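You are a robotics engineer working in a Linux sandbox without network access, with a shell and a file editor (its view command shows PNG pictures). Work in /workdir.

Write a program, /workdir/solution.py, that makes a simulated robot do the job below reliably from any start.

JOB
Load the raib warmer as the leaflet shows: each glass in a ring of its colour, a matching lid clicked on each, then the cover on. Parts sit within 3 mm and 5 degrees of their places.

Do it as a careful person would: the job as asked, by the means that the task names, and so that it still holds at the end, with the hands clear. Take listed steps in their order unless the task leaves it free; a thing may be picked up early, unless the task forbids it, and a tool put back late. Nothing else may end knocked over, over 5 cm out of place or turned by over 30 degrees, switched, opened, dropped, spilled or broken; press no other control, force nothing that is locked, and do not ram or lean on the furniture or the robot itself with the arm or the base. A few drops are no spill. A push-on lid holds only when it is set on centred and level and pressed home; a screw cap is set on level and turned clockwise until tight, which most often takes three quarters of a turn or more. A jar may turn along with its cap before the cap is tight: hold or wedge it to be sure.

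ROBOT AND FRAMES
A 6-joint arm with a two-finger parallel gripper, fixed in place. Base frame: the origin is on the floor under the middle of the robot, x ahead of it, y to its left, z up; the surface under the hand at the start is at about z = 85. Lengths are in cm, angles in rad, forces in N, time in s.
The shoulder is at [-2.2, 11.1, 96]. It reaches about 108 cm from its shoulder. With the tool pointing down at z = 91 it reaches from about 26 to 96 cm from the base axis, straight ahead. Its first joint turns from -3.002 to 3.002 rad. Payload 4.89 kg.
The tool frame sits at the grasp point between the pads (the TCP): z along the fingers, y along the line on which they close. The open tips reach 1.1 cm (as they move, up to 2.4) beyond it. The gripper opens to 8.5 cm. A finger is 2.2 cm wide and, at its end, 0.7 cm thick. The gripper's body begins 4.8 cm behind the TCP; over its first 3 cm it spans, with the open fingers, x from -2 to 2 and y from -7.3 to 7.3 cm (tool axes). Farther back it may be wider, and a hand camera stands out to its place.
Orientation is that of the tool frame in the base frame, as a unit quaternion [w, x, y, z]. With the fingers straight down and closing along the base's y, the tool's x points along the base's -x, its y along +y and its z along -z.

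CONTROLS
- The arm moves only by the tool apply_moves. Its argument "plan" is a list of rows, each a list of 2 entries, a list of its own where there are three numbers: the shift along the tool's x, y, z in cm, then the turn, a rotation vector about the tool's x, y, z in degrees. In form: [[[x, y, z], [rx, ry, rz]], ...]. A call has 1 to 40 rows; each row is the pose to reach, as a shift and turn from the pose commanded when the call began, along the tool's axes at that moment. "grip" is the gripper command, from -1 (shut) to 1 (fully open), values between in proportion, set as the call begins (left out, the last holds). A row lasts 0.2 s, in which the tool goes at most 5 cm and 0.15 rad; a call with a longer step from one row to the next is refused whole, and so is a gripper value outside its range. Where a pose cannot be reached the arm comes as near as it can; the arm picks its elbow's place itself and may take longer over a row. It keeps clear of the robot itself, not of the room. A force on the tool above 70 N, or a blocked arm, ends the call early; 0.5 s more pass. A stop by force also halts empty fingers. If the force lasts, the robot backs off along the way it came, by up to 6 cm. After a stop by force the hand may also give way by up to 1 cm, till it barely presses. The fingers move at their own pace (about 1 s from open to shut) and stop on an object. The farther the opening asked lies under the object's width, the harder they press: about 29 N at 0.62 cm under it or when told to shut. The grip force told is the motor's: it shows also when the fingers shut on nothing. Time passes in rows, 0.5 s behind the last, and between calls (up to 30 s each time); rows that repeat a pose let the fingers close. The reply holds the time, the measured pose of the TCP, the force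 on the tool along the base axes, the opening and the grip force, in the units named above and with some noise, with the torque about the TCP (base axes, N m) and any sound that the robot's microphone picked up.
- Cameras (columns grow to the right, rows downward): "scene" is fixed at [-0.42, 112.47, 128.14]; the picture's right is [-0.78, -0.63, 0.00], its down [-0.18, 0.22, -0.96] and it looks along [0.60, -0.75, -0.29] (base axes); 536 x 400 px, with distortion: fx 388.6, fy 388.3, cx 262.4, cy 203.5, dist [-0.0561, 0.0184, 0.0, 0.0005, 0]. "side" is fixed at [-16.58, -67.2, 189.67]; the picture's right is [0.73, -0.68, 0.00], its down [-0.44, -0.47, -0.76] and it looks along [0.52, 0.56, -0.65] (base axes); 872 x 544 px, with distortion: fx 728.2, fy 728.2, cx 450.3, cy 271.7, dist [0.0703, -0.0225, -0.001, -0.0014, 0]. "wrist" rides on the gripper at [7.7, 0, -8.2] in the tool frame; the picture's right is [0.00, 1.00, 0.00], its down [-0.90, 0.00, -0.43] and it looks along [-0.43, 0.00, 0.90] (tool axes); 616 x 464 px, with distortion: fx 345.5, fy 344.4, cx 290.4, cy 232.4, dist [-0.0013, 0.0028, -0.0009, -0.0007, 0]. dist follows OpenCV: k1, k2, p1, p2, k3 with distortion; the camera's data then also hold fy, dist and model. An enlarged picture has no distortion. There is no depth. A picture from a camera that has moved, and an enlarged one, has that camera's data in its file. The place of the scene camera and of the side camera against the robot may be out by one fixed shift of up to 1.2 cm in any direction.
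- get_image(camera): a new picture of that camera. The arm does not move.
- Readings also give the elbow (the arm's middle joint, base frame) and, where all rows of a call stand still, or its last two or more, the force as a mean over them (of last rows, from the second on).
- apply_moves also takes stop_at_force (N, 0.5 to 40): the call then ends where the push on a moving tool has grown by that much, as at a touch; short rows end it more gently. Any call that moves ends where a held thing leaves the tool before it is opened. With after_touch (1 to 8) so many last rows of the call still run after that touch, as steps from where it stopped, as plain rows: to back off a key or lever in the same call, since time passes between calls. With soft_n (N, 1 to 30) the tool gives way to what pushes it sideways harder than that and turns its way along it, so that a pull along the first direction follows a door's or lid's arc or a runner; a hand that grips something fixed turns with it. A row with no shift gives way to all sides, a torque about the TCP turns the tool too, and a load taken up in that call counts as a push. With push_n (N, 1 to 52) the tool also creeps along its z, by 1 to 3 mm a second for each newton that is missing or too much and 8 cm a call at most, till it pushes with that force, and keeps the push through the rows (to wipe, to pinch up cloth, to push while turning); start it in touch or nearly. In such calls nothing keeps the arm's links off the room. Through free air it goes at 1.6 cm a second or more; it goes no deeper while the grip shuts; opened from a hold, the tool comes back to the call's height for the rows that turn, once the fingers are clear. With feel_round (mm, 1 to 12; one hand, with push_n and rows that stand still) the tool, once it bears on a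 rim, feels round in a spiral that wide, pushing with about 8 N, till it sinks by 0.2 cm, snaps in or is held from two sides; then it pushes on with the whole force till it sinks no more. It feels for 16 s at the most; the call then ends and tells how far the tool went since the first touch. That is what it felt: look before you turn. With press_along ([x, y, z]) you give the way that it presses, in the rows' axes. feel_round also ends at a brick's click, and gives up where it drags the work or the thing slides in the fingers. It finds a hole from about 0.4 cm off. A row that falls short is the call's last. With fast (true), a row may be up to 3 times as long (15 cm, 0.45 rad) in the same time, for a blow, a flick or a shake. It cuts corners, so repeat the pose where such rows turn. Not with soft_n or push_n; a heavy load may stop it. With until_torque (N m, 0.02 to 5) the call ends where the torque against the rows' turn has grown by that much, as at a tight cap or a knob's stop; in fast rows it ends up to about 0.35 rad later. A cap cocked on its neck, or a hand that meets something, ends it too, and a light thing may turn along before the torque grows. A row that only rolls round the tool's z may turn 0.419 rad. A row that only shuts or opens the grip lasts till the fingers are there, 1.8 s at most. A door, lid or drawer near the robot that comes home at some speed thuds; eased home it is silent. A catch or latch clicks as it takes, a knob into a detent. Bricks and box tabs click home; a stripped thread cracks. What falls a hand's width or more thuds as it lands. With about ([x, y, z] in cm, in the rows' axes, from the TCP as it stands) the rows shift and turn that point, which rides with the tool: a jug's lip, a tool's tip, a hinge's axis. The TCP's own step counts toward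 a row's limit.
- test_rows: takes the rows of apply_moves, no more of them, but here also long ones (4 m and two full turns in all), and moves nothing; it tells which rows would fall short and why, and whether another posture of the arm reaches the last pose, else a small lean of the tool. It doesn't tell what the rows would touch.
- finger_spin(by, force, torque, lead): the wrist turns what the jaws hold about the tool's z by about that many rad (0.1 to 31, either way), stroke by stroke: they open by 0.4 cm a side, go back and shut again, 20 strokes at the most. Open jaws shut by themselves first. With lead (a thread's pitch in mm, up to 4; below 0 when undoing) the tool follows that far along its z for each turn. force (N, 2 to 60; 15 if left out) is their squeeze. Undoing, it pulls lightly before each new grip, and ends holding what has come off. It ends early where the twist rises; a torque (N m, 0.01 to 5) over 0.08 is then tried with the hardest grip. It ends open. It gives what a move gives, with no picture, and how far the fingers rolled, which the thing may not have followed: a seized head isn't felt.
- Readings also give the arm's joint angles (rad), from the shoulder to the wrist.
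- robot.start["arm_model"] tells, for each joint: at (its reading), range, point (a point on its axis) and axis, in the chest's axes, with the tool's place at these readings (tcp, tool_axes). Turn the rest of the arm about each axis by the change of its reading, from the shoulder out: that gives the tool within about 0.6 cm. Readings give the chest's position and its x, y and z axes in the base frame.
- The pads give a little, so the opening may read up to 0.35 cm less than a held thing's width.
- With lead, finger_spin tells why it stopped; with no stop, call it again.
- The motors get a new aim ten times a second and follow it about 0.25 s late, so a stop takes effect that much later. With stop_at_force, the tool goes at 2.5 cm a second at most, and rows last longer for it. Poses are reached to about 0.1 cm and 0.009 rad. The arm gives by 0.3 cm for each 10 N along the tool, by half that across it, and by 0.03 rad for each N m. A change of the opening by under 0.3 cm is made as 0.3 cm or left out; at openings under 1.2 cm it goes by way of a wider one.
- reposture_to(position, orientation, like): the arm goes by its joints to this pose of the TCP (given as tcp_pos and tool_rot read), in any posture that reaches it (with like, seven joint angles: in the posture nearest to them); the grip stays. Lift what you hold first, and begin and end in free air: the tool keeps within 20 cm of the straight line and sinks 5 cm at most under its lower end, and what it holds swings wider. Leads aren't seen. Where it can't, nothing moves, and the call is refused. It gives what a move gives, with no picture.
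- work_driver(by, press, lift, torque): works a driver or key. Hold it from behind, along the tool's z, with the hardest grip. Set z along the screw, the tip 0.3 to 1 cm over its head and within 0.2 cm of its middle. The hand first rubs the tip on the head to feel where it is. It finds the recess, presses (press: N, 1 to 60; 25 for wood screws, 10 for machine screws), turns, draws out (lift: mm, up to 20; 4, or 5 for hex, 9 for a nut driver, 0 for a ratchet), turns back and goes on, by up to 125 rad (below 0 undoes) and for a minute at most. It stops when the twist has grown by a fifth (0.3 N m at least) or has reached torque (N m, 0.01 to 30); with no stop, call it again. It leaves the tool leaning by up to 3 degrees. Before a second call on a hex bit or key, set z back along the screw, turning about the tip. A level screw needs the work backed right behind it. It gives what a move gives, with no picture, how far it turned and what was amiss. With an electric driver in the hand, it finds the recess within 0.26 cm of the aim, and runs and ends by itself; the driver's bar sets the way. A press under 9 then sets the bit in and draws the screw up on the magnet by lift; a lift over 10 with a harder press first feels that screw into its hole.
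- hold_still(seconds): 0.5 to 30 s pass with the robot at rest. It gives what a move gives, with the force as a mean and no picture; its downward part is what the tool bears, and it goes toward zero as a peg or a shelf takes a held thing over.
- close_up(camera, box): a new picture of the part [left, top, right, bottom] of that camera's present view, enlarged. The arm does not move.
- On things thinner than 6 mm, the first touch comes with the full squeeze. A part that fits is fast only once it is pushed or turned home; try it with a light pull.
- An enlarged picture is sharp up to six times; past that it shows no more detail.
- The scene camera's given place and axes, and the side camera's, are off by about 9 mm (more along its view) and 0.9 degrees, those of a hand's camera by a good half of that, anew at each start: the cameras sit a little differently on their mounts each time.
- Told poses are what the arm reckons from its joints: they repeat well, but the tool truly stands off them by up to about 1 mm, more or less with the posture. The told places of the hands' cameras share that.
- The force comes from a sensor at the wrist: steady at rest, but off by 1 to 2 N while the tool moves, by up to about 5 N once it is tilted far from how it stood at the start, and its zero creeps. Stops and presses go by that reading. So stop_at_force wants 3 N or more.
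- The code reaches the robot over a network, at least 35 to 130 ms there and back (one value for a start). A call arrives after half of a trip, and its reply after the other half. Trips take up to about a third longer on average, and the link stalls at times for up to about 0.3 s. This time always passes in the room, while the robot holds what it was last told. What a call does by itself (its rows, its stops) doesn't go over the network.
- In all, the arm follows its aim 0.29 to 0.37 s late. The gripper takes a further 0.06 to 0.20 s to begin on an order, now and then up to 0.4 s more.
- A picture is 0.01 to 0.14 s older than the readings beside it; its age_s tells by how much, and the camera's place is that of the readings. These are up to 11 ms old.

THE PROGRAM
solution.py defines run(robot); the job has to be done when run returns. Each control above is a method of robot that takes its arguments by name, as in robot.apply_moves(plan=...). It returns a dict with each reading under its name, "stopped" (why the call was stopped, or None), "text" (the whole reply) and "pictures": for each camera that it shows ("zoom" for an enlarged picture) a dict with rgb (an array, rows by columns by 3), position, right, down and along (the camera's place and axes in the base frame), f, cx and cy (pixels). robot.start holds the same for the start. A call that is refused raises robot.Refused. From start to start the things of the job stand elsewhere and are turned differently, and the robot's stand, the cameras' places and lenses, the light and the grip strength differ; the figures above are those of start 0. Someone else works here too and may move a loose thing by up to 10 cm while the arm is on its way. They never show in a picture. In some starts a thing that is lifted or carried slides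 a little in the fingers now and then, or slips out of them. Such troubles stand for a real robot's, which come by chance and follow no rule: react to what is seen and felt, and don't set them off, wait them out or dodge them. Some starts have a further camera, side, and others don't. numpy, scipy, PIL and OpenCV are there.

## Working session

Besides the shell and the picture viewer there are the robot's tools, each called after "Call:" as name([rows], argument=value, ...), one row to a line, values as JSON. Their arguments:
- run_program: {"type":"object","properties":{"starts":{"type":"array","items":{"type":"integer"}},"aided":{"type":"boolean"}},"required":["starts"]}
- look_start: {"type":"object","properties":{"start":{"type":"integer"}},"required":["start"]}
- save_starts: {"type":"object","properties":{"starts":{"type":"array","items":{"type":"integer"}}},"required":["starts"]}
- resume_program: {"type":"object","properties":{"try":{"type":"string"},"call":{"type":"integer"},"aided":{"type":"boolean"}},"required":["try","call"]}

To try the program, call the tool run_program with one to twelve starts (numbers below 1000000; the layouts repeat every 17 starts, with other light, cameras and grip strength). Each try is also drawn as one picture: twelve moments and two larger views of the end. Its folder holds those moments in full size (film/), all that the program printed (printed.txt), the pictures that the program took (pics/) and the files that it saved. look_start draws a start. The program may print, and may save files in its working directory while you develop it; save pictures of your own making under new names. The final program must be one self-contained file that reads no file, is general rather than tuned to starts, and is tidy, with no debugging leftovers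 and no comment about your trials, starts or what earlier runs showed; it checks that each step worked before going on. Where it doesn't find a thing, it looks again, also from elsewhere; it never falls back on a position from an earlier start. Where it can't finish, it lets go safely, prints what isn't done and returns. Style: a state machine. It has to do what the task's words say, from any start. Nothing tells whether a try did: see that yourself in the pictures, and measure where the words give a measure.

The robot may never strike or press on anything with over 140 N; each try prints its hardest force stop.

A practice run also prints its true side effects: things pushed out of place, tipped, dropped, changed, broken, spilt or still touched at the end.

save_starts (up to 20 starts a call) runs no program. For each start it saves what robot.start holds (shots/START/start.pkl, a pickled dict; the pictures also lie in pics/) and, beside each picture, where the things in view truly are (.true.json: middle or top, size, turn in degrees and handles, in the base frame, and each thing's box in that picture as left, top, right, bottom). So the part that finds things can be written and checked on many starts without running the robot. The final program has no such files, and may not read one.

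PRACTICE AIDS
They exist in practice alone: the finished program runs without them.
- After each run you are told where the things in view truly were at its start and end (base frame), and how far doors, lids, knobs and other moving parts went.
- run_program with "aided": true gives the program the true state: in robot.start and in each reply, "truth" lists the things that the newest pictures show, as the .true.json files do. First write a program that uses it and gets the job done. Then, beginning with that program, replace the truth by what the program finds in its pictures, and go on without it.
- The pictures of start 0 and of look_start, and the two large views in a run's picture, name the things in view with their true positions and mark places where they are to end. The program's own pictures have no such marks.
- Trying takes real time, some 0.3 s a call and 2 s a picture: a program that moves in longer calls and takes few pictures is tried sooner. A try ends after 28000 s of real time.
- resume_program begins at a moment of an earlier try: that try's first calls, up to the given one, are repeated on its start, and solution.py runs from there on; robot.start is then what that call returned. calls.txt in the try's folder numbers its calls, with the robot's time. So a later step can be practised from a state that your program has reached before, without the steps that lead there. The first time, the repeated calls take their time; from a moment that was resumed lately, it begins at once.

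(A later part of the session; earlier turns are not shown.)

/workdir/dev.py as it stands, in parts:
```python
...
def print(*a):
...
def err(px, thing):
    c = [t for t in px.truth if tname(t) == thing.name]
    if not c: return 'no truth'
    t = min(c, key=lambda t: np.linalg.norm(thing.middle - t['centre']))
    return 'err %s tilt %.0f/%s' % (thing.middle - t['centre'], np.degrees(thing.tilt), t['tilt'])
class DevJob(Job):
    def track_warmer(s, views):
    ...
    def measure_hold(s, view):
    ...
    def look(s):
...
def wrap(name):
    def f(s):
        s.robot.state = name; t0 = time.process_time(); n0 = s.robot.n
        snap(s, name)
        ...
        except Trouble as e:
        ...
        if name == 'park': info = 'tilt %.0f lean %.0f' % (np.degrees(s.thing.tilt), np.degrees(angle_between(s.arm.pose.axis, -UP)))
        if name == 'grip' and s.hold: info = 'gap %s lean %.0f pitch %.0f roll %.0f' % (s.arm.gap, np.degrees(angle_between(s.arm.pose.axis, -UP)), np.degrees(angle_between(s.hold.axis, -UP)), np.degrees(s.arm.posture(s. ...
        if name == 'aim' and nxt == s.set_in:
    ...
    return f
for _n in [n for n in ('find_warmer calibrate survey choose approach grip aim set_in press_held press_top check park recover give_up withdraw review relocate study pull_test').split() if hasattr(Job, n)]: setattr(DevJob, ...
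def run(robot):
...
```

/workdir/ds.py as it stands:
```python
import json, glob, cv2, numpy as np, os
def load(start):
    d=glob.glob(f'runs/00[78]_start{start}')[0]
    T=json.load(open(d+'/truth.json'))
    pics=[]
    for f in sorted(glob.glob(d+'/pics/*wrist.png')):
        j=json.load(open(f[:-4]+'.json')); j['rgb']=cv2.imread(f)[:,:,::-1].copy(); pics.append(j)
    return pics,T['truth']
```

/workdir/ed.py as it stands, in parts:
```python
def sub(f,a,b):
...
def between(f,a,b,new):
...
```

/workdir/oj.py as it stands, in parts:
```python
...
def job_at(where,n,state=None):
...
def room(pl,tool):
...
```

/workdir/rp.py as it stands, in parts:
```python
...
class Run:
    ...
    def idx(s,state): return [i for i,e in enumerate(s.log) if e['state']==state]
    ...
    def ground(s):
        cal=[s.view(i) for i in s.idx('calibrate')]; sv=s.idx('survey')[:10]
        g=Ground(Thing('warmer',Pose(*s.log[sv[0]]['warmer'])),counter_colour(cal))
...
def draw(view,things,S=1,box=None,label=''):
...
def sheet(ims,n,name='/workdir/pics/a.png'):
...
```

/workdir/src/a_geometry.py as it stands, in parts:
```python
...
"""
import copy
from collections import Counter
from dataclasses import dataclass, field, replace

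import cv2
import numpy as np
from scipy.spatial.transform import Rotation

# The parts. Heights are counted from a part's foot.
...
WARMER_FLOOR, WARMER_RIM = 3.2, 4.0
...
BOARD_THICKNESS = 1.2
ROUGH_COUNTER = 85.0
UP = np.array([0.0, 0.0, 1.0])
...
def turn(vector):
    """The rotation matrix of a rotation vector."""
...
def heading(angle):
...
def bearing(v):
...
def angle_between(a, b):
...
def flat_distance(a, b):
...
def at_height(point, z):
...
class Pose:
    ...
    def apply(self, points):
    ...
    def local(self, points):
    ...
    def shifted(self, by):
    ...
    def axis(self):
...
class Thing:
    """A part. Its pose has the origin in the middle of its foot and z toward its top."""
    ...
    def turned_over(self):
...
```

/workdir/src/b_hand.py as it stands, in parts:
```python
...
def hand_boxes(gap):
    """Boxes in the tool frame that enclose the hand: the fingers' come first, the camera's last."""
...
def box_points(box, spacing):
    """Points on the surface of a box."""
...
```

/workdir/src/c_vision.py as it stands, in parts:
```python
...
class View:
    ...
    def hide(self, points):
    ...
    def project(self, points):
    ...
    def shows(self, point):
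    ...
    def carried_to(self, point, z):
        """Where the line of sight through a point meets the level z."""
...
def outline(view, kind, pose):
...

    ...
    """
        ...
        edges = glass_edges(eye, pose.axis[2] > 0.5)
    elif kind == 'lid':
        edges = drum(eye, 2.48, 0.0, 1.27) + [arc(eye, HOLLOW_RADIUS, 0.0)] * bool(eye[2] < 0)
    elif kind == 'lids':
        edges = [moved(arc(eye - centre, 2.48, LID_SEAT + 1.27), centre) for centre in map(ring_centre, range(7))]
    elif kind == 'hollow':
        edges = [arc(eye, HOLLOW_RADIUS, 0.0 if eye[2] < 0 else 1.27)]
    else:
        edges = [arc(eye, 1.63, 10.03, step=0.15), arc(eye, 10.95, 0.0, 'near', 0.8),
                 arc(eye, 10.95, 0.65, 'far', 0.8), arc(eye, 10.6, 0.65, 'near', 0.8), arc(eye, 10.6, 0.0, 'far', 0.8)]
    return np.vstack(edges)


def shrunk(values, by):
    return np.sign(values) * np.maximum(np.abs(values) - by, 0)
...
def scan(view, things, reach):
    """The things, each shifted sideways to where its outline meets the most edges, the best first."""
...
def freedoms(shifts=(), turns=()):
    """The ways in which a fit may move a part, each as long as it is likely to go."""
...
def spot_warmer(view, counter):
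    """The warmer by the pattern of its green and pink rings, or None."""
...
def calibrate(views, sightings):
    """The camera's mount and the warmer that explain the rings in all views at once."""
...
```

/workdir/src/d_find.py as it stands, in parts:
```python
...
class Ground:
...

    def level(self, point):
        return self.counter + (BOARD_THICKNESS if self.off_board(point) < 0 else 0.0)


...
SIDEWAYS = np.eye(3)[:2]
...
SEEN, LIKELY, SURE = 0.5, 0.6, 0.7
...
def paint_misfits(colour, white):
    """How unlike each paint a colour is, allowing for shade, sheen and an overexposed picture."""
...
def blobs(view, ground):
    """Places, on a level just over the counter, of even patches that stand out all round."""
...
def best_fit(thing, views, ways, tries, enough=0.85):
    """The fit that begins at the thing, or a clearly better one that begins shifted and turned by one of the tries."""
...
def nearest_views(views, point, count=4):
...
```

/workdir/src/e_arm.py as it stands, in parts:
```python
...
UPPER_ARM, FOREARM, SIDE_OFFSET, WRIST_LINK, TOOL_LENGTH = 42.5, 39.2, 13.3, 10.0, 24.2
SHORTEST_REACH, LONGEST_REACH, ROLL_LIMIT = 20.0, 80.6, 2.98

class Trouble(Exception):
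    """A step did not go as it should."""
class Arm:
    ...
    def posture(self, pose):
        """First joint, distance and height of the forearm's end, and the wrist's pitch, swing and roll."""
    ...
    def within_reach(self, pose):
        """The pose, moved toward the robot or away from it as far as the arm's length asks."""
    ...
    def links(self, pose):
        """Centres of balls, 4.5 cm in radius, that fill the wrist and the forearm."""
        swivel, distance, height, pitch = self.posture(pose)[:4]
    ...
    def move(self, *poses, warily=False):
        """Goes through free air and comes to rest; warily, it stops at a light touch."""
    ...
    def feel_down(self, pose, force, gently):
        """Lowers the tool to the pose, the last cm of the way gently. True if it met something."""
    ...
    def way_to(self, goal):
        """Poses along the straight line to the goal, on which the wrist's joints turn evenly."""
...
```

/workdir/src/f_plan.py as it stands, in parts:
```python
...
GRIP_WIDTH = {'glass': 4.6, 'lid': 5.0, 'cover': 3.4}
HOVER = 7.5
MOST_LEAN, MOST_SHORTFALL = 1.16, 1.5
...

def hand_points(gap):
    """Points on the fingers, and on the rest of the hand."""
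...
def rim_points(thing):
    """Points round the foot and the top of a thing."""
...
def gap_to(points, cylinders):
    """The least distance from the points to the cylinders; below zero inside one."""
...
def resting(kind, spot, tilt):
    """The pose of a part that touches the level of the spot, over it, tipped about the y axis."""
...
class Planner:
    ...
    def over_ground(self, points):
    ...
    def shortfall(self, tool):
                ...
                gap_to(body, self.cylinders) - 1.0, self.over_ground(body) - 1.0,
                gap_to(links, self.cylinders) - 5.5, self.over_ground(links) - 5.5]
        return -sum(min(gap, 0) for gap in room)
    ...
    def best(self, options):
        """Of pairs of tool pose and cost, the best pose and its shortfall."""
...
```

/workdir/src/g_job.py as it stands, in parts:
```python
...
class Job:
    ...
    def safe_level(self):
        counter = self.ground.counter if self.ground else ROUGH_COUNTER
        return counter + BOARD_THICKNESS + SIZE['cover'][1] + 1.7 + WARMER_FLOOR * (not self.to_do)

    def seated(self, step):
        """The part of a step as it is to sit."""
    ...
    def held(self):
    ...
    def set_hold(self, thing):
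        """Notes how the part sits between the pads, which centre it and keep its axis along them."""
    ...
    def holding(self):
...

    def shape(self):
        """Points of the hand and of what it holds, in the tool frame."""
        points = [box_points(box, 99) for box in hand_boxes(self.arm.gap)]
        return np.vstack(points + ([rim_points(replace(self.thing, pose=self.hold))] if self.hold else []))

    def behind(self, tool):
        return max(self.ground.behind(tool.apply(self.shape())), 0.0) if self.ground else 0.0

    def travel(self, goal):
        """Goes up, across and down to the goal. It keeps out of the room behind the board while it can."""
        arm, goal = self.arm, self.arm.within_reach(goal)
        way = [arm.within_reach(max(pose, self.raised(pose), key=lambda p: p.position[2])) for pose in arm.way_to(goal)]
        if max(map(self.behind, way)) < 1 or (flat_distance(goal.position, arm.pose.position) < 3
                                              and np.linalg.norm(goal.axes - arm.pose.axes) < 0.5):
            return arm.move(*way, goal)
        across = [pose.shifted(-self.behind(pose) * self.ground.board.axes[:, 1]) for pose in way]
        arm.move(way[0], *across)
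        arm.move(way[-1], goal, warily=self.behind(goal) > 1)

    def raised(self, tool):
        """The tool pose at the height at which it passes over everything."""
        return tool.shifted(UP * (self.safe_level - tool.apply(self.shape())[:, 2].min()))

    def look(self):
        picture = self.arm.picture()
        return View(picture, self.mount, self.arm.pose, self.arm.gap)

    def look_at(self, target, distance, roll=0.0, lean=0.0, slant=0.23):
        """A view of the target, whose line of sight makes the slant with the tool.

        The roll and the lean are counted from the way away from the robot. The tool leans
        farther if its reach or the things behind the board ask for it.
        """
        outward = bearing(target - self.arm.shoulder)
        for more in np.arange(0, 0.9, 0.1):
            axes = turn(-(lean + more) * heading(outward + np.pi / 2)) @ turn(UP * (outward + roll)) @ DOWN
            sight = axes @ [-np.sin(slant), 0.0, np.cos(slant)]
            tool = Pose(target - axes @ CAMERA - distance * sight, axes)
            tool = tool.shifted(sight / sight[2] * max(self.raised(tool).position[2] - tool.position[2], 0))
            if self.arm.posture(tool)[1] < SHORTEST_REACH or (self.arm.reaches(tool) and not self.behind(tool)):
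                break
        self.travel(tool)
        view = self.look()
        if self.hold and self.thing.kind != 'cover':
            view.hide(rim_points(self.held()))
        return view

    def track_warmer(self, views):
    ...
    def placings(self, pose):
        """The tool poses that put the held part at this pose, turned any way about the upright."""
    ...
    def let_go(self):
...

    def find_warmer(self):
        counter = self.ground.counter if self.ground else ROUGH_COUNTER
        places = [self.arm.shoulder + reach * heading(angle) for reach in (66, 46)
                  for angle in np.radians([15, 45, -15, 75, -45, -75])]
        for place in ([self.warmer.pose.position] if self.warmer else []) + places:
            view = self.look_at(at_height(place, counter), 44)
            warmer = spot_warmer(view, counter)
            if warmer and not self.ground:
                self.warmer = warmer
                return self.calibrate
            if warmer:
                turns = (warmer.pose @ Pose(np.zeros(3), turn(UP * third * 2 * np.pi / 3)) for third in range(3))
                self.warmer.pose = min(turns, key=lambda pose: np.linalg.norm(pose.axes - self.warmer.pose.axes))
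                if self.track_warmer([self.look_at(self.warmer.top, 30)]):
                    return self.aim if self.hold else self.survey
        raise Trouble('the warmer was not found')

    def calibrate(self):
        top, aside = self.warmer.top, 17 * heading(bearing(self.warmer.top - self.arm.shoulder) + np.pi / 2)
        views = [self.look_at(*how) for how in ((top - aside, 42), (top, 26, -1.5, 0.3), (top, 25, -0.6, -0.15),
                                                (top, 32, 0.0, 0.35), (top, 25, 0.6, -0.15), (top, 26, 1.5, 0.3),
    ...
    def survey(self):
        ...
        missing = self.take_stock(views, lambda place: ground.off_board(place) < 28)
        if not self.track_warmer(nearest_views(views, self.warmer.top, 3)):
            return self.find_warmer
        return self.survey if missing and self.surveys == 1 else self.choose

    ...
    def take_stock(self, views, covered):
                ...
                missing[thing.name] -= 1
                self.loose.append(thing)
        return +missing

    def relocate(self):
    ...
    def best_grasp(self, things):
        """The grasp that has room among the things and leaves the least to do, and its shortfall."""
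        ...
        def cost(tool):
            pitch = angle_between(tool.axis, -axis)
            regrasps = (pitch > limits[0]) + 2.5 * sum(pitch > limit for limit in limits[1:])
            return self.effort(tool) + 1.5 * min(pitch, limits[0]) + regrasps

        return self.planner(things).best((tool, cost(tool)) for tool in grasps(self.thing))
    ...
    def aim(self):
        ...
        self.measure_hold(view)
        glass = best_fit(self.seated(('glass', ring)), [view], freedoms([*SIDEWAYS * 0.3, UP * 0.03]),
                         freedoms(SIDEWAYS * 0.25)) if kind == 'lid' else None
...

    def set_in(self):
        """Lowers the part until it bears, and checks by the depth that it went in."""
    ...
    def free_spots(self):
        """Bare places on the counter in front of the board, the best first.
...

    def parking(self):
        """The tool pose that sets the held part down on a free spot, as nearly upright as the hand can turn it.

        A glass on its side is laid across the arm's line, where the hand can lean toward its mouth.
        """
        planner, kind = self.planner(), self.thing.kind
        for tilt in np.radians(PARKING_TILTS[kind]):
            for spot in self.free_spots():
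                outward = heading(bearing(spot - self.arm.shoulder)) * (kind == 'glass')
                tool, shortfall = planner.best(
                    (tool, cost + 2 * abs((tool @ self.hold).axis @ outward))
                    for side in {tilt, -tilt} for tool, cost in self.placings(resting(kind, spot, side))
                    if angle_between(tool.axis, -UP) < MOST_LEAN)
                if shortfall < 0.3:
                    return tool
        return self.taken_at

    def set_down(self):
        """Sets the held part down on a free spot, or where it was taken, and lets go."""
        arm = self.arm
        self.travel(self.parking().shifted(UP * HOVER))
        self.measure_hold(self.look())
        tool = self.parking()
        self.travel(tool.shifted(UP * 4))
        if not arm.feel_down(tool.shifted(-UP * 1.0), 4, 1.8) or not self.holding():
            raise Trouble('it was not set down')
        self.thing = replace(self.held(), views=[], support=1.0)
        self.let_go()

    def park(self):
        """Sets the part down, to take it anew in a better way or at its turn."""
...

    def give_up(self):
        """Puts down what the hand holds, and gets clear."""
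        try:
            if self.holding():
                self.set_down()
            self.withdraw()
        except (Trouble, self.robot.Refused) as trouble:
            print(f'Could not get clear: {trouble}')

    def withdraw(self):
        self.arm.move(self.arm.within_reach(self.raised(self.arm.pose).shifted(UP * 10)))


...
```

```bash
cd /workdir && rm -rf src_bak2 && cp -r src src_bak2 && cat ed.py && cat > e1.py <<'EOF'
from ed import *
sub('a','''import copy
from collections import Counter
''','''import copy
from collections import Counter
from contextlib import suppress
''')
sub('a','''from scipy.spatial.transform import Rotation
''','''from scipy.ndimage import maximum_filter1d
from scipy.spatial.transform import Rotation
''')
sub('e','SHORTEST_REACH, LONGEST_REACH, ROLL_LIMIT = 20.0, 80.6, 2.98','SHORTEST_REACH, LONGEST_REACH, ROLL_LIMIT = 22.5, 80.6, 2.98\nLINK_RADIUS = 4.5')
sub('e','"""Centres of balls, 4.5 cm in radius, that fill the wrist and the forearm."""','"""Centres of balls that fill the wrist and the forearm."""')
sub('f','gap_to(links, self.cylinders) - 5.5, self.over_ground(links) - 5.5]','gap_to(links, self.cylinders) - LINK_RADIUS - 1.0, self.over_ground(links) - LINK_RADIUS - 1.0]')
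between('f','HOVER = 7.5','def hand_points','''HOVER, HEADROOM = 7.5, 1.7
MOST_LEAN, MOST_SHORTFALL = 1.16, 1.5
# The greatest angles between the tool and a part's axis at which the part can go straight into its
# place, at which it can be set down to end upright, and at which it can be laid on its side.
PITCHES = {'glass': (0.45, 0.9, 2.42), 'lid': (0.75, 2.46), 'cover': (0.45, 0.7)}
# The tilts in degrees and the heights at which a part may be let go, the best first.
# From a tilt of up to 65 degrees a lid tips onto its foot.
PARKINGS = {'glass': ((0, 0), (90, 0), (180, 0)),
            'lid': ((0, 0), (25, 0), (45, 0), (55, 0), (55, 1), (60, 1), (55, 2), (60, 2), (65, 2), (65, 3), (180, 0)),
            'cover': ((0, 0),)}


''')
sub('g','SIZE[\'cover\'][1] + 1.7 + WARMER_FLOOR','SIZE[\'cover\'][1] + HEADROOM + WARMER_FLOOR')
between('g','    def shape(self):','    def look(self):','''    def shape(self):
        """Points of the hand and of what it holds, in the tool frame."""
        points = [box_points(box, 4.0) for box in hand_boxes(self.arm.gap)]
        return np.vstack(points + ([rim_points(replace(self.thing, pose=self.hold))] if self.hold else []))

    def behind(self, tool):
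        return max(self.ground.behind(tool.apply(self.shape())), 0.0) if self.ground else 0.0

    def raised(self, tool):
        """The tool pose at the height at which it passes over everything."""
        return tool.shifted(UP * (self.safe_level - tool.apply(self.shape())[:, 2].min()))

    def lift_to_pass(self, points, margin):
        """How far points have to rise to pass over the things within the margin, and over all unknown ground."""
        floor = np.where(self.ground.surveyed(points), self.ground.counter + BOARD_THICKNESS + 2.5, self.safe_level)
        for thing in self.loaded + self.loose:
            rim = rim_points(thing)
            radius = max(flat_distance(point, thing.middle) for point in rim)
            near = np.hypot(*(points - thing.middle)[:, :2].T) < radius + margin
            floor[near] = np.maximum(floor[near], rim[:, 2].max() + HEADROOM)
        return (floor - points[:, 2]).max()

    def over_things(self, poses):
        """The poses at heights that pass over things. A part is carried low if the places of all others are known."""
        if not self.hold or len(self.loose) + 1 < len(self.to_do):
            heights = [max(self.raised(pose).position[2], pose.position[2]) for pose in poses]
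        else:
            lifts = [max(self.lift_to_pass(pose.apply(self.shape()), 4.0),
                         self.lift_to_pass(self.arm.links(pose) - UP * LINK_RADIUS, 4.0 + LINK_RADIUS)) for pose in poses]
            heights = maximum_filter1d([pose.position[2] + lift for pose, lift in zip(poses, lifts)], 3)
        return [self.arm.within_reach(Pose(at_height(pose.position, z), pose.axes)) for pose, z in zip(poses, heights)]

    def travel(self, goal):
        """Goes up, across and down to the goal. It keeps out of the room behind the board while it can."""
        arm, goal = self.arm, self.arm.within_reach(goal)
        way = self.over_things(list(arm.way_to(goal)))
        if max(map(self.behind, way)) < 1 or (flat_distance(goal.position, arm.pose.position) < 3
                                              and np.linalg.norm(goal.axes - arm.pose.axes) < 0.5):
            return arm.move(*way, goal)
        across = [pose.shifted(-self.behind(pose) * self.ground.board.axes[:, 1]) for pose in way]
        way = self.over_things([way[0], *across, way[-1]])
        arm.move(*way[:-1])
        arm.move(way[-1], goal, warily=self.behind(goal) > 1)

''')
sub('g','''        self.travel(tool)
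        view = self.look()
        if self.hold and self.thing.kind != 'cover':
            view.hide(rim_points(self.held()))
        return view
''','''        self.travel(tool)
        return self.look()
''')
sub('d','''    def level(self, point):''','''    def surveyed(self, points):
        """Which points lie over the board or over the strip of counter in front of it."""
        along, across, _ = self.board.local(points).T
        return (np.abs(along) < self.board_half[0]) & (across < self.board_half[1]) & (across > -self.board_half[1] - 22)

    def level(self, point):''')
between('g','    def find_warmer(self):','    def calibrate(self):','''    def find_warmer(self):
        for reach, angle in ((reach, angle) for reach in (66, 50) for angle in np.radians([15, 45, 75, -15, -45, -75])):
            place = at_height(self.arm.shoulder + reach * heading(angle), ROUGH_COUNTER)
            self.warmer = spot_warmer(self.look_at(place, 44), ROUGH_COUNTER)
            if self.warmer:
                return self.calibrate
        raise Trouble('the warmer was not found')

    def follow_warmer(self):
        """Looks for the warmer round the place where it was."""
        before = self.warmer
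        turned = [replace(before, pose=before.pose @ Pose(np.zeros(3), turn(UP * yaw)))
                  for yaw in np.radians(np.arange(-28, 29, 4))]
        self.warmer = scan(self.look_at(before.top, 44), turned, 12)[0]
        if not self.track_warmer([self.look_at(self.warmer.top, 30, roll) for roll in (-1.0, 1.0)]):
            self.warmer = before
            raise Trouble('the warmer was not found again')
        return self.choose

''')
sub('g','''        if not self.track_warmer(nearest_views(views, self.warmer.top, 3)):
            return self.find_warmer
''','''        if not self.track_warmer(nearest_views(views, self.warmer.top, 3)):
            return self.follow_warmer
''')
sub('g','''            pitch = angle_between(tool.axis, -axis)
            regrasps''','''            pitch = angle_between(tool.axis, -axis)
            if pitch > np.pi / 2 and axis @ tool.axes[:, 0] < 0:
                pitch += 0.5  # turning the part upright would bring the camera under the hand
            regrasps''')
between('g','''        glass = best_fit(self.seated(('glass', ring))''','    def set_in(self):','''        if kind == 'lid':
            glass = best_fit(self.seated(('glass', ring)), [view], freedoms([*SIDEWAYS * 0.3, UP * 0.03]),
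                             freedoms(SIDEWAYS * 0.25))
            if not glass.support > SEEN:
                raise Trouble('its glass is not where it was')
            self.goal = at_height(glass.top, self.seated(self.step).pose.position[2])
        elif self.track_warmer([view]):
            self.goal = self.seated(self.step).pose.position
        else:
            raise Trouble('the warmer is not where it was')
        return self.set_in

''')
between('g','    def parking(self):','    def park(self):','''    def parking(self):
        """The tool pose that puts the held part on a free spot, as upright as may be, and the height left to fall.

        A glass on its side is laid across the arm's line, where the hand can lean toward its mouth.
        """
        planner, kind, spots = self.planner(), self.thing.kind, self.free_spots()
        for tilt, height in PARKINGS[kind]:
            for spot in spots:
                outward = heading(bearing(spot - self.arm.shoulder)) * (kind == 'glass')
                poses = [resting(kind, spot + UP * height, np.radians(side)) for side in {tilt, -tilt}]
                tool, shortfall = planner.best(
                    (tool, cost + 2 * abs((tool @ self.hold).axis @ outward))
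                    for pose in poses for tool, cost in self.placings(pose) if tool.axis[2] < 0)
                if shortfall < 0.3:
                    return tool, height
        return self.taken_at, 0

    def set_down(self):
        """Sets the held part down on a free spot, or where it was taken, and lets go."""
        self.travel(self.parking()[0].shifted(UP * 4))
        self.measure_hold(self.look())
        tool, height = self.parking()
        self.travel(tool.shifted(UP * 4))
        bears = self.arm.feel_down(tool.shifted(-UP * (0.0 if height else 1.0)), 4, 1.8)
        if not (self.holding() and (bears or height)):
            raise Trouble('it was not set down')
        self.thing = replace(self.held(), views=[], support=1.0)
        self.let_go()

''')
sub('g','''        self.loose.append(thing)
        return self.choose
''','''        self.loose.append(thing)
        return self.survey if self.mishaps else self.choose
''')
between('g','    def give_up(self):','    def withdraw(self):','''    def give_up(self):
        """Puts down what the hand holds, on a free spot or else right where it is, and gets clear."""
        with suppress(Trouble, self.robot.Refused):
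            if self.holding():
                self.set_down()
        with suppress(Trouble, self.robot.Refused):
            if self.holding():
                self.arm.feel_down(self.arm.pose.shifted(UP * (self.ground.counter - 1 - self.held().lowest)), 4, 2.0)
                self.let_go()
            self.withdraw()

''')
EOF
python3 e1.py && sed -i "s/withdraw review/withdraw follow_warmer review/" dev.py && cat > t35.py <<'EOF'
from oj import *
import time
job=job_at('017_start129',348); print(job.thing.name,job.thing.middle,np.degrees(job.thing.tilt))
S=pickle.load(open('runs/017_start129/snaps.pkl','rb'))
print([(d['n'],d['state']) for d in S['snaps'] if 315<d['n']<420])
EOF
python3 t35.py
```

```text
def sub(f,a,b):
    f={'a':'src/a_geometry.py','b':'src/b_hand.py','c':'src/c_vision.py','d':'src/d_find.py','e':'src/e_arm.py','f':'src/f_plan.py','g':'src/g_job.py'}.get(f,f)
    s=open(f).read(); assert s.count(a)==1,(f,a,s.count(a)); open(f,'w').write(s.replace(a,b))
def between(f,a,b,new):
    f={'a':'src/a_geometry.py','b':'src/b_hand.py','c':'src/c_vision.py','d':'src/d_find.py','e':'src/e_arm.py','f':'src/f_plan.py','g':'src/g_job.py'}.get(f,f)
    s=open(f).read(); assert s.count(a)==1,(f,a,s.count(a)); i=s.index(a); j=s.index(b,i+1) if b else len(s); open(f,'w').write(s[:i]+new+s[j:])
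pink lid [34.47 24.59 85.69] 180.0
[(318, 'recover'), (320, 'relocate'), (327, 'choose'), (327, 'approach'), (329, 'grip'), (335, 'aim'), (337, 'set_in'), (339, 'press_held'), (344, 'check'), (346, 'choose'), (346, 'approach'), (348, 'study'), (356, 'approach'), (359, 'grip'), (365, 'aim'), (365, 'park'), (372, 'relocate'), (380, 'choose'), (380, 'approach'), (382, 'study'), (390, 'approach'), (393, 'grip'), (399, 'aim'), (399, 'park'), (406, 'relocate'), (414, 'choose'), (414, 'approach'), (416, 'study')]
```

```bash
cd /workdir && cat > t35.py <<'EOF'
from oj import *
import time
def desc(job,tool): 
    q=job.arm.posture(tool); return 'pos %s axis %s x %s lean %.0f dist %.0f h %.0f wrist %s'%(tool.position,tool.axis,tool.axes[:,0],np.degrees(angle_between(tool.axis,-UP)),q[1],q[2],np.degrees(q[3:]))
for place in (None,[43,28.9,85],[60,-30,86.2],[72,50,86.2],[85,-20,85],[45,-20,85]):
    job=job_at('017_start129',359,'grip'); job.arm.gap=8.5
    if place is not None: job.thing.pose=Thing('lid',Pose(np.array(place,float),np.eye(3))).turned_over().pose
    t0=time.time(); tool,sf=job.best_grasp(job.loaded+job.loose)
    print('grasp',desc(job,tool),'sf %.2f'%sf,'pitch %.0f'%np.degrees(angle_between(tool.axis,-job.thing.pose.axis)),'%.1fs'%(time.time()-t0))
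    job.arm.pose=tool; job.arm.gap=5.0; job.set_hold(job.thing); job.loose.remove(job.thing); job.taken_at=tool
    t0=time.time(); p,h=job.parking()
    print('   park',desc(job,p),'h',h,'tilt %.0f'%np.degrees(angle_between((p@job.hold).axis,UP)),room(job.planner(),p),'%.1fs'%(time.time()-t0))
    job.arm.pose=tool.shifted(UP*4)
    def mv(*poses,**k): print('   way',' '.join('%.0f'%replace(job.thing,pose=q@job.hold).lowest for q in poses), 'min dist %.0f'%min(job.arm.posture(q)[1] for q in poses))
    job.arm.move=mv; job.travel(p.shifted(UP*4))
EOF
python3 t35.py
```

```text
grasp pos [33.95 24.88 87.55] axis [ 0.56 -0.32 -0.77] x [-0.66  0.38 -0.64] lean 40 dist 23 h 8 wrist [ 12.83 128.22  69.78] sf 0.00 pitch 140 0.2s
   park pos [44.57 20.37 89.27] axis [-0.68  0.68 -0.26] x [-0.18  0.18  0.97] lean 75 dist 50 h 9 wrist [-71.88  56.31  10.29] h 2 tilt 65 [ 5.07  2.5   0.46 -0.21  1.48  1.68] 2.9s
   way 98 98 98 98 97 97 97 97 97 97 96 96 95 95 95 94 89 89 89 89 89 89 89 89 89 89 90 90 91 92 92 93 94 95 95 95 91 min dist 23
grasp pos [42.48 28.81 87.5 ] axis [ 0.63  0.11 -0.77] x [-0.75 -0.13 -0.64] lean 40 dist 23 h 4 wrist [ 38.64 101.25  13.71] sf 0.00 pitch 140 0.1s
   park pos [44.06 30.03 89.27] axis [-0.33 -0.91 -0.26] x [-0.09 -0.24  0.97] lean 75 dist 65 h 9 wrist [-72.36 121.33  -9.39] h 2 tilt 65 [ 8.2   2.5   3.71 -0.21  1.59  2.12] 3.4s
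   way 96 96 95 94 93 92 91 90 90 89 89 89 89 89 89 89 89 89 89 89 89 91 92 93 95 95 91 min dist 23
grasp pos [ 59.91 -29.48  88.7 ] axis [ 0.11 -0.63 -0.77] x [-0.13  0.75 -0.64] lean 40 dist 43 h 7 wrist [ 28.32 119.52  42.43] sf 0.00 pitch 140 0.3s
   park pos [44.57 20.37 89.27] axis [-0.68  0.68 -0.26] x [-0.18  0.18  0.97] lean 75 dist 50 h 9 wrist [-71.88  56.31  10.29] h 2 tilt 65 [ 5.07  2.5   0.46 -0.21  1.48  1.68] 2.5s
   way 98 98 98 98 98 97 90 90 90 90 90 90 90 90 90 90 89 89 89 89 89 89 89 89 89 89 89 89 89 93 93 93 92 91 min dist 41
grasp pos [72.   50.   88.48] axis [ 0.  0. -1.] x [-1.  0.  0.] lean 0 dist 72 h 17 wrist [ 0.   90.   27.91] sf 6.40 pitch 180 1.5s
   park pos [42.94 51.3  87.32] axis [ 0.  0. -1.] x [-1.  0. -0.] lean 0 dist 52 h 16 wrist [ 0.  90.  42.1] h 0 tilt 180 [13.24  0.25  8.87  5.25 12.77 11.58] 0.7s
   way 98 98 98 98 98 98 98 98 89 89 89 min dist 52
grasp pos [ 84.51 -19.82  87.5 ] axis [ 0.6  -0.22 -0.77] x [-0.72  0.26 -0.64] lean 40 dist 56 h 4 wrist [39.91 87.11 -3.45] sf 0.39 pitch 140 0.3s
   park pos [44.57 20.37 89.27] axis [-0.68  0.68 -0.26] x [-0.18  0.18  0.97] lean 75 dist 50 h 9 wrist [-71.88  56.31  10.29] h 2 tilt 65 [ 5.07  2.5   0.46 -0.21  1.48  1.68] 3.2s
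   way 98 98 96 96 89 89 89 89 89 89 89 89 89 89 89 90 90 91 91 93 93 93 94 94 94 94 93 min dist 50
   way 92 91 min dist 50
grasp pos [ 44.82 -19.51  87.5 ] axis [ 0.22 -0.6  -0.77] x [-0.26  0.72 -0.64] lean 40 dist 23 h 5 wrist [ 33.27 113.62  31.41] sf 0.00 pitch 140 0.2s
   park pos [44.57 20.37 89.27] axis [-0.68  0.68 -0.26] x [-0.18  0.18  0.97] lean 75 dist 50 h 9 wrist [-71.88  56.31  10.29] h 2 tilt 65 [ 5.07  2.5   0.46 -0.21  1.48  1.68] 2.7s
   way 89 89 89 89 89 89 89 89 89 89 89 89 89 89 89 89 89 89 89 89 89 89 89 89 89 89 89 89 91 91 92 91 min dist 23
```

```bash
cd /workdir && python3 - <<'EOF'
from ed import *
sub('f',"(55, 1), (60, 1), (55, 2), (60, 2), (65, 2), (65, 3), (180, 0))","(55, 1), (55, 2), (60, 2), (55, 3), (60, 3), (65, 3), (180, 0))")
EOF
python3 t35.py | grep park; cat sv.py; for s in 123 126 131; do echo == $s; grep -E "^(survey|TROUBLE|relocate|      )" runs/017_start$s/dev.txt | cut -c1-70 | head -60 | paste - - - | column -t -s$'\t' | cut -c1-200; done
```

```text
   park pos [44.53 20.37 90.06] axis [-0.7   0.7  -0.17] x [-0.12  0.12  0.98] lean 80 dist 52 h 8 wrist [-77.88  55.83   6.87] h 3 tilt 60 [ 5.14  3.42  0.48 -0.18  0.52  1.1 ] 2.0s
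   park pos [44.03 30.02 90.06] axis [-0.34 -0.93 -0.17] x [-0.06 -0.16  0.98] lean 80 dist 67 h 8 wrist [-78.21 121.8   -6.28] h 3 tilt 60 [ 8.23  3.42  3.76 -0.18  1.4   1.81] 2.6s
   park pos [44.53 20.37 90.06] axis [-0.7   0.7  -0.17] x [-0.12  0.12  0.98] lean 80 dist 52 h 8 wrist [-77.88  55.83   6.87] h 3 tilt 60 [ 5.14  3.42  0.48 -0.18  0.52  1.1 ] 2.5s
   park pos [42.94 51.3  87.32] axis [ 0.  0. -1.] x [-1.  0. -0.] lean 0 dist 52 h 16 wrist [ 0.  90.  42.1] h 0 tilt 180 [13.24  0.25  8.87  5.25 12.77 11.58] 0.8s
   park pos [44.53 20.37 90.06] axis [-0.7   0.7  -0.17] x [-0.12  0.12  0.98] lean 80 dist 52 h 8 wrist [-77.88  55.83   6.87] h 3 tilt 60 [ 5.14  3.42  0.48 -0.18  0.52  1.1 ] 2.5s
   park pos [44.53 20.37 90.06] axis [-0.7   0.7  -0.17] x [-0.12  0.12  0.98] lean 80 dist 52 h 8 wrist [-77.88  55.83   6.87] h 3 tilt 60 [ 5.14  3.42  0.48 -0.18  0.52  1.1 ] 2.9s
"""offline survey check on the 17 layouts (runs 007/008) and on the later runs"""
from rp import *
from ds import load
CAMAX=np.array([[0,1,0],[-0.9026,0,-0.4305],[-0.4305,0,0.9026]]).T
CAL=pickle.load(open('cal2.pkl','rb'))
def mkview(pic,mount,gap=8.5):
    return View(pic,mount,told_pose(pic)@Pose(CAMERA,CAMAX).inverse(),gap)
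def evaluate(found,T,off=np.zeros(3),verbose=False):
    used=set(); out=[]
    for t in T:
        if t['name']=='raib warmer': continue
        c=[f for f in found if f.name==tname(t) and np.linalg.norm(f.middle-off-t['centre'])<1.5]
        if not c: out.append('MISS %s %s tilt %s'%(tname(t),t['centre'],t['tilt'])); continue
        f=c[0]; used.add(id(f)); e=f.middle-off-t['centre']; dt=np.degrees(f.tilt)-t['tilt']
        if verbose or f.support<0.7 or np.abs(e).max()>0.35 or abs(dt)>5 or t['tilt']>60: out.append('%s s%.2f n%d e%s tilt %.0f/%s dir %.0f'%(f.name,f.support,len(f.views),e,np.degrees(f.tilt),t['tilt'],np.degrees(bearing(f.pose.axis))))
    for f in found:
        if id(f) not in used and f.support>0.5: out.append('FALSE %s s%.2f n%d %s tilt %.0f'%(f.name,f.support,len(f.views),f.middle.round(1),np.degrees(f.tilt)))
    return out
def case(s):
    if isinstance(s,int):
        p,T=load(s); m,wp,wa=CAL[s]; W=Thing('warmer',Pose(wp,wa))
        V=[mkview(x,m) for x in p]; g=Ground(W,counter_colour(V[-3:]))
        for v in V: g.add(v)
        g.fit_board(); return V[:-3],g,W,T
    r=Run(s); I=r.idx('survey')[:10]; T={}
    for i in I:
        for t in r.log[i]['truth']: T[t['name'],tuple(t['centre'])]=t
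    return [r.view(i) for i in I],r.ground(),Thing('warmer',Pose(*r.log[I[0]]['warmer'])),list(T.values())
class J(Job):
    def __init__(s,g,W): s.ground,s.warmer,s.loose,s.done=g,W,[],[]
if __name__=='__main__':
  for s in sys.argv[1:]:
    s=int(s) if s.isdigit() else s
    V,g,W,T=case(s); t1=time.time(); j=J(g,W)
    j.take_stock(V,lambda p:g.off_board(p)<28)
    print(s,'t',round(time.time()-t1,1))
    w=[t for t in T if t['name']=='raib warmer']
    off=W.pose.position-np.r_[w[0]['centre'][:2],86.2]
    for l in evaluate(j.loose,T,off): print('    ',l)
== 123
== 126
== 131bash: column: command not found
bash: column: command not found
bash: column: command not found
```

```bash
cd /workdir && for s in 123 126 131; do echo == $s; grep -E "^(survey|TROUBLE|relocate|      )" runs/017_start$s/dev.txt | cut -c1-70 | awk '/^ /{printf " | %s %s %s %s%s%s %s", substr($1,1,1),substr($2,1,1),$3,$4,$5,$6,$NF; next}{printf "\n%s", $0}' | head -12 | cut -c1-700; done
```

```text
== 123

survey [16] 17.4s  | g l s0.92 [61.048.986.91] 0 | g g s0.90 [77.98-17.94 0 | p l s0.90 [61.91.786.91] 0 | p l s0.89 [69.08-14.48 0 | g g s0.87 [79.770.5789.36] 0 | g l s0.84 [60.6876.4785.71] 0 | g g s0.83 [69.2-7.1389.36] 0 | p g s0.82 [77.378.8889.36] 0 | g l s0.80 [46.28-1.6585.71] 0 | p g s0.79 [77.37-7.1389.36] 0 | p g s0.77 [69.210.8989.36] 0 | w g s0.75 [69.218.8789.36] 0 | c s [69.23 51.8991.31]tilt 0 | w l s0.68 [61.0168.3986.91] 0
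survey [40] 71.2s  | g l s0.93 [61.048.9286.91] 0 | p l s0.91 [61.941.6586.91] 0 | p l s0.91 [69.07-14.44 0 | g l s0.87 [46.26-1.7585.71] 0 | g l s0.86 [60.7176.4385.71] 0 | g g s0.86 [69.22-7.1389.36] 0 | p g s0.83 [77.398.8889.36] 0 | g g s0.81 [79.790.5889.36] 0 | g g s0.80 [78.-17.89 0 | c s [69.22 51.9291.31]tilt 0 | w g s0.76 [69.198.8789.36] 0 | p g s0.75 [77.41-7.1189.36] 0 | w l s0.75 [61.0568.3686.91] 0 | p g s0.68 [69.20.8889.36] 0
relocate [136] 1.8s  | g l s0.95 [61.058.8586.91] 0 | p l s0.92 [61.951.7186.91] 0 | p l s0.88 [69.13-14.43 0 | g g s0.81 [77.98-17.89 0 | g g s0.79 [79.740.5789.36] 0 | g g s0.79 [63.4-9.889.36] 0 | g l s0.87 [46.26-1.7585.71] 0 | g l s0.86 [60.7176.4385.71] 0 | c s [69.22 51.9291.31]tilt 0 | w l s0.75 [61.0568.3686.91] 0
TROUBLE in aim call 152 the arm was stopped (stopped in row 4: the hel
relocate [154] 1.3s  | p l s0.95 [69.14-14.43 0 | g g s0.89 [63.42-9.8189.36] 0 | g g s0.88 [77.8-18.96 0 | g g s0.71 [79.780.5889.36] 0 | g l s0.95 [61.058.8586.91] 0 | p l s0.92 [61.951.7186.91] 0 | g l s0.87 [46.26-1.7585.71] 0 | g l s0.86 [60.7176.4385.71] 0 | c s [69.22 51.9291.31]tilt 0 | w l s0.75 [61.0568.3686.91] 0
TROUBLE in choose call 271 it was not found
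survey [273] 4.0s  | g l s0.93 [60.6576.585.71] 0 | g l s0.92 [46.24-1.685.71] 0 | g l s0.92 [61.038.9186.91] 0 | c s [69.22 51.8991.31]tilt 0
TROUBLE in choose call 298 it was not found
survey [300] 3.8s  | g l s0.97 [60.998.9186.91] 0 | g l s0.87 [60.6676.4485.71] 0 | g l s0.85 [46.26-1.7685.71] 0 | c s [69.16 51.9391.31]tilt 0
TROUBLE in choose call 325 it was not found
survey [327] 2.5s  | g l s0.97 [61.048.8886.91] 0 | g l s0.92 [46.22-1.7685.71] 0 | g l s0.90 [60.6976.4485.71] 0 | p l s0.80 [76.9474.1686.52] 24 | c s [69.24 51.991.31]tilt 0
== 126

survey [16] 60.2s  | g l s0.97 [55.94-6.0486.72] 1 | g l s0.92 [56.9453.8486.94] 0 | g l s0.91 [50.95-17.93 18 | p l s0.88 [44.14-32.38 0 | p l s0.86 [72.2653.4186.94] 0 | w l s0.84 [67.1164.8385.74] 0 | p g s0.81 [81.77-5.1787.24] 89 | p l s0.80 [60.-31.39 0 | p g s0.79 [67.17-12.17 0 | p g s0.73 [72.22-24.83 0 | g g s0.73 [74.61-14.7 0 | g g s0.73 [73.13-33.92 0 | g g s0.71 [64.07-22.06 0 | c s [64.09 37.91.34]tilt 0 | w g s0.69 [64.11-6.0489.39] 0
TROUBLE in aim call 83 the arm was stopped (stopped in row 5: the held
relocate [85] 5.0s  | g l s0.95 [55.97-6.1186.94] 0 | p l s0.91 [60.04-31.34 0 | g g s0.83 [74.66-14.74 0 | g g s0.81 [73.13-33.86 0 | p g s0.79 [72.04-25.2 0 | p g s0.78 [81.72-5.1987.29] 91 | g l s0.92 [56.9453.8486.94] 0 | p l s0.88 [44.14-32.38 0 | p l s0.86 [72.2653.4186.94] 0 | w l s0.84 [67.1164.8385.74] 0 | c s [64.09 37.91.34]tilt 0 | g g s0.66 [64.11-21.99 0
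TROUBLE in choose call 362 it was not found
survey [364] 5.4s  | g l s0.92 [50.91-17.94 18 | c s [64.1 36.9591.34]tilt 0
== 131

survey [16] 11.5s  | g l s0.97 [54.9-0.2386.85] 0 | p l s0.97 [65.8369.6685.65] 0 | g l s0.93 [60.857.3586.85] 0 | g l s0.92 [46.04-16.46 0 | p l s0.91 [55.95-8.9186.85] 0 | p g s0.85 [82.33-19.4 88 | p g s0.85 [65.74-9.8289.3 0 | g g s0.84 [71.04-27.84 0 | p l s0.84 [56.53-28.05 0 | g g s0.82 [74.9-7.8289.3 0 | w l s0.81 [56.8369.3285.65] 0 | w g s0.79 [64.17-0.9389.3 0 | g g s0.79 [64.15-16.92 0 | p g s0.78 [72.010.1789.3 0 | c s [64.2 42.0291.25]tilt 0
relocate [64] 5.1s  | g l s0.92 [54.9-0.2286.85] 0 | p l s0.91 [55.99-8.8786.85] 0 | p g s0.89 [71.89-13.63 0 | g g s0.88 [74.88-7.8289.3 0 | p g s0.84 [82.28-19.36 89 | g g s0.79 [64.14-16.89 0 | p g s0.77 [72.0.1689.3 0 | p l s0.97 [65.8369.6685.65] 0 | g l s0.93 [60.857.3586.85] 0 | g l s0.92 [46.04-16.46 0 | p l s0.84 [56.53-28.05 0 | w l s0.81 [56.8369.3285.65] 0 | c s [64.2 42.0291.25]tilt 0
TROUBLE in choose call 211 it was not found
survey [213] 7.5s  | g l s0.95 [54.92-0.286.85] 0 | p l s0.95 [65.8469.7385.65] 0 | p l s0.92 [56.02-8.9486.85] 0 | g l s0.91 [46.12-16.54 0 | g l s0.91 [60.8357.3286.85] 0 | w l s0.85 [56.8769.3385.65] 0 | p l s0.80 [56.57-28.07 0 | g g s0.77 [71.03-27.8 0 | c s [64.2 42.0591.25]tilt 0
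```

```bash
cd /workdir && sed -i "s/r.idx('survey')\[:10\]/r.idx('survey')[:12 if int(r.d.split('\/')[-1][:3])>=17 else 10]/" sv.py && sed -i "s/sv=s.idx('survey')\[:10\]/sv=s.idx('survey')[:12 if int(s.d.split('\/')[-1][:3])>=17 else 10]/" rp.py && (python3 sv.py 017_start121 017_start122 017_start123 017_start124 017_start125 017_start126 > o1.txt & python3 sv.py 017_start127 017_start129 017_start130 017_start131 017_start132 017_start133 > o2.txt; wait; cat o1.txt o2.txt)
```

```text
017_start121 t 11.7
     green glass s0.85 n4 e[ 0.16 -0.1  -0.23] tilt 89/90 dir -2
017_start122 t 7.7
017_start123 t 20.5
     white lid s0.68 n4 e[-0.01 -0.03  0.05] tilt 0/0 dir 0
     MISS pink lid [76.8, 74.2, 86.6] tilt 24
017_start124 t 18.2
     cover s0.69 n4 e[ 0.03 -0.09  0.05] tilt 0/0 dir 0
017_start125 t 19.6
     pink glass s0.71 n2 e[ 0.05  0.12 -0.03] tilt 90/90 dir 0
     green glass s0.78 n4 e[-0.11  0.04 -0.13] tilt 88/90 dir -179
017_start126 t 91.6
     white glass s0.69 n4 e[-0.01  0.    0.  ] tilt 0/0 dir 0
     pink glass s0.81 n4 e[ 0.05 -0.03 -0.14] tilt 89/90 dir 0
     cover s0.69 n4 e[-0.03  0.03  0.05] tilt 0/0 dir 0
017_start127 t 12.6
     green glass s0.83 n4 e[-0.08 -0.03 -0.16] tilt 88/90 dir -177
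017_start129 t 10.7
     green glass s0.75 n4 e[-0.13 -0.02 -0.17] tilt 88/90 dir 179
017_start130 t 9.4
017_start131 t 13.3
     pink glass s0.85 n4 e[ 0.13 -0.08 -0.16] tilt 88/90 dir -2
017_start132 t 14.5
     cover s0.70 n4 e[-0.06 -0.05  0.05] tilt 0/0 dir 0
017_start133 t 19.4
     pink glass s0.78 n2 e[ 0.11  0.08 -0.38] tilt 90/90 dir -179
     pink glass s0.72 n4 e[-0.06  0.06 -0.16] tilt 89/90 dir 176
```

```bash
cd /workdir && cat > t36.py <<'EOF'
from rp import *
r=Run('017_start123'); g=r.ground(); I=r.idx('survey')
P=np.array([76.8,74.2,86.6]); ims=[]
print(g.board.local(P),g.board_half)
for k,i in enumerate(I):
    v=r.view(i)
    if v.shows(P):
        q=v.project(P); b=[(round(float(s),1),np.round(v.carried_to(p,86.9)-P,1)) for s,p,c in blobs(v,g) if flat_distance(v.carried_to(p,86.9),P)<3]
        cs=[min(paint_misfits(c,g.white).items(),key=lambda a:a[1]) for s,p,c in blobs(v,g) if flat_distance(v.carried_to(p,86.9),P)<3]
        print(k,np.round(v.camera.position-P),b,cs)
        ims.append(draw(v,[],3,[q[0]-40,q[1]-40,80,80],str(k)))
sheet(ims[:24],8)
EOF
python3 t36.py
```

```text
[-47.82   7.66   1.54] [47.12 11.88]
0 [-38.  -2.  36.] [(10.4, array([ 1.3, -0.4,  0.3]))] [(('lid', 'pink'), np.float64(0.11825210075079871))]
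1 [-22. -13.  34.] [(8.1, array([ 1.2, -0.1,  0.3]))] [(('lid', 'pink'), np.float64(0.13424258614367648))]
2 [-34. -14.  37.] [(8.8, array([ 0.9, -0.1,  0.3]))] [(('lid', 'pink'), np.float64(0.10584024244550175))]
3 [-17. -26.  36.] [(2.4, array([-0.5, -2. ,  0.3])), (4.0, array([1.1, 0.2, 0.3]))] [(('lid', 'pink'), np.float64(0.13860455767958424)), (('lid', 'pink'), np.float64(0.12742199514129293))]
4 [-35. -34.  37.] [(2.2, array([-1.1,  0.9,  0.3]))] [(('lid', 'pink'), np.float64(0.11046410752026849))]
12 [-17. -12.  28.] [(7.2, array([ 1.2, -0.1,  0.3]))] [(('lid', 'pink'), np.float64(0.10372594420765814))]
13 [-28. -14.  35.] [(8.6, array([ 1. , -0. ,  0.3]))] [(('lid', 'pink'), np.float64(0.10094999739075815))]
14 [-14. -25.  33.] [(2.4, array([-0.3, -2. ,  0.3])), (3.1, array([1.1, 0.4, 0.3]))] [(('lid', 'pink'), np.float64(0.17135013226384346)), (('lid', 'pink'), np.float64(0.08656576024871271))]
15 [-23. -28.  37.] [(5.3, array([0.6, 0.3, 0.3])), (2.5, array([0.1, 3. , 0.3]))] [(('lid', 'pink'), np.float64(0.1363014723839306)), (('wall', 'white'), np.float64(0.03222015232335286))]
16 [ -9. -39.  36.] [(3.6, array([ 0.1, -1.8,  0.3]))] [(('lid', 'pink'), np.float64(0.11756134378302718))]
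24 [-48.   2.  36.] [(10.7, array([ 0.6, -0. ,  0.3]))] [(('glass', 'pink'), np.float64(0.17680051166255373))]
25 [-25.  -9.  35.] [(9.1, array([ 1.3, -0.2,  0.3]))] [(('lid', 'pink'), np.float64(0.07517818091112255))]
27 [-18. -20.  37.] [(4.8, array([1.3, 0. , 0.3]))] [(('lid', 'pink'), np.float64(0.12900840224948878))]
36 [-15. -10.  27.] [(7.3, array([ 1.1, -0.1,  0.3]))] [(('lid', 'pink'), np.float64(0.0965130730644462))]
37 [-33.  -8.  36.] [(10.0, array([ 1. , -0.2,  0.3]))] [(('lid', 'pink'), np.float64(0.1208664405301897))]
38 [-12. -23.  31.] [(2.2, array([-0.3, -1.8,  0.3])), (2.9, array([1.1, 0.4, 0.3]))] [(('lid', 'pink'), np.float64(0.18444305759736948)), (('lid', 'pink'), np.float64(0.1432468519872435))]
41 [-31. -43.  37.] [] []
48 [-37.  -6.  35.] [(8.2, array([-0.7,  0.7,  0.3]))] [(('lid', 'pink'), np.float64(0.11880819292940534))]
49 [-21. -17.  33.] [(7.0, array([1. , 0.1, 0.3]))] [(('glass', 'pink'), np.float64(0.17379191175389375))]
50 [-33. -18.  37.] [(8.0, array([0.7, 0.1, 0.3]))] [(('lid', 'pink'), np.float64(0.1198082398117208))]
51 [-16. -30.  36.] [(2.8, array([-0.2, -1.8,  0.3]))] [(('lid', 'pink'), np.float64(0.15360197628826153))]
52 [-33. -38.  37.] [(4.1, array([-1. , -1.5,  0.3])), (3.4, array([0. , 0.6, 0.3]))] [(('lid', 'pink'), np.float64(0.19653632650318661)), (('lid', 'pink'), np.float64(0.0906506987064973))]
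53 [-13. -47.  37.] [] []
60 [-18.  -4.  31.] [] []
61 [-28.  -6.  36.] [(1.1, array([2.4, 0.1, 0.3]))] [(('glass', 'white'), np.float64(0.04886448400940277))]
62 [-14. -17.  34.] [] []
63 [-23. -20.  37.] [(1.1, array([ 2.9, -0. ,  0.3]))] [(('wall', 'white'), np.float64(0.06204642198254785))]
72 [-49.  -2.  36.] [] []
73 [-24. -12.  35.] [] []
74 [-46. -17.  37.] [] []
75 [-18. -29.  37.] [] []
84 [-14. -13.  26.] [] []
85 [-32. -13.  36.] [(1.2, array([ 2.5, -0. ,  0.3]))] [(('wall', 'white'), np.float64(0.045233664371214975))]
86 [ -8. -28.  33.] [] []
87 [-29. -33.  37.] [] []
88 [ -3. -45.  36.] [(5.2, array([ 1.2, -0.4,  0.3]))] [(('cover', ''), np.float64(0.06783251795453225))]
96 [-37.   3.  36.] [(1.4, array([2.2, 0.6, 0.3]))] [(('glass', 'white'), np.float64(0.04726201985046785))]
97 [-21. -10.  35.] [] []
98 [-33. -13.  37.] [(1.5, array([2.5, 0. , 0.3]))] [(('wall', 'white'), np.float64(0.03688224963866867))]
99 [-17. -27.  36.] [] []
108 [-18.  -8.  29.] [] []
109 [-29. -12.  35.] [] []
110 [-15. -24.  33.] [] []
111 [-24. -29.  37.] [] []
121 [-22. -16.  35.] [] []
122 [-45. -21.  37.] [(2.1, array([2.6, 0.2, 0.3]))] [(('wall', 'white'), np.float64(0.08574189658190737))]
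124 [-45. -44.  37.] [(5.5, array([-1.8, -0.3,  0.3]))] [(('wall', 'white'), np.float64(0.028200203275939854))]
132 [-15.  -6.  29.] [(1.0, array([2.8, 0. , 0.3]))] [(('glass', 'white'), np.float64(0.05171253555545595))]
133 [-32.  -5.  37.] [(1.2, array([2.8, 0. , 0.3]))] [(('wall', 'white'), np.float64(0.050265030148419765))]
135 [-29. -25.  37.] [(4.7, array([-0.3, -0.1,  0.3])), (1.7, array([2.6, 0.1, 0.3]))] [(('glass', 'white'), np.float64(0.039223556774600585)), (('wall', 'white'), np.float64(0.04310534751532384))]
```

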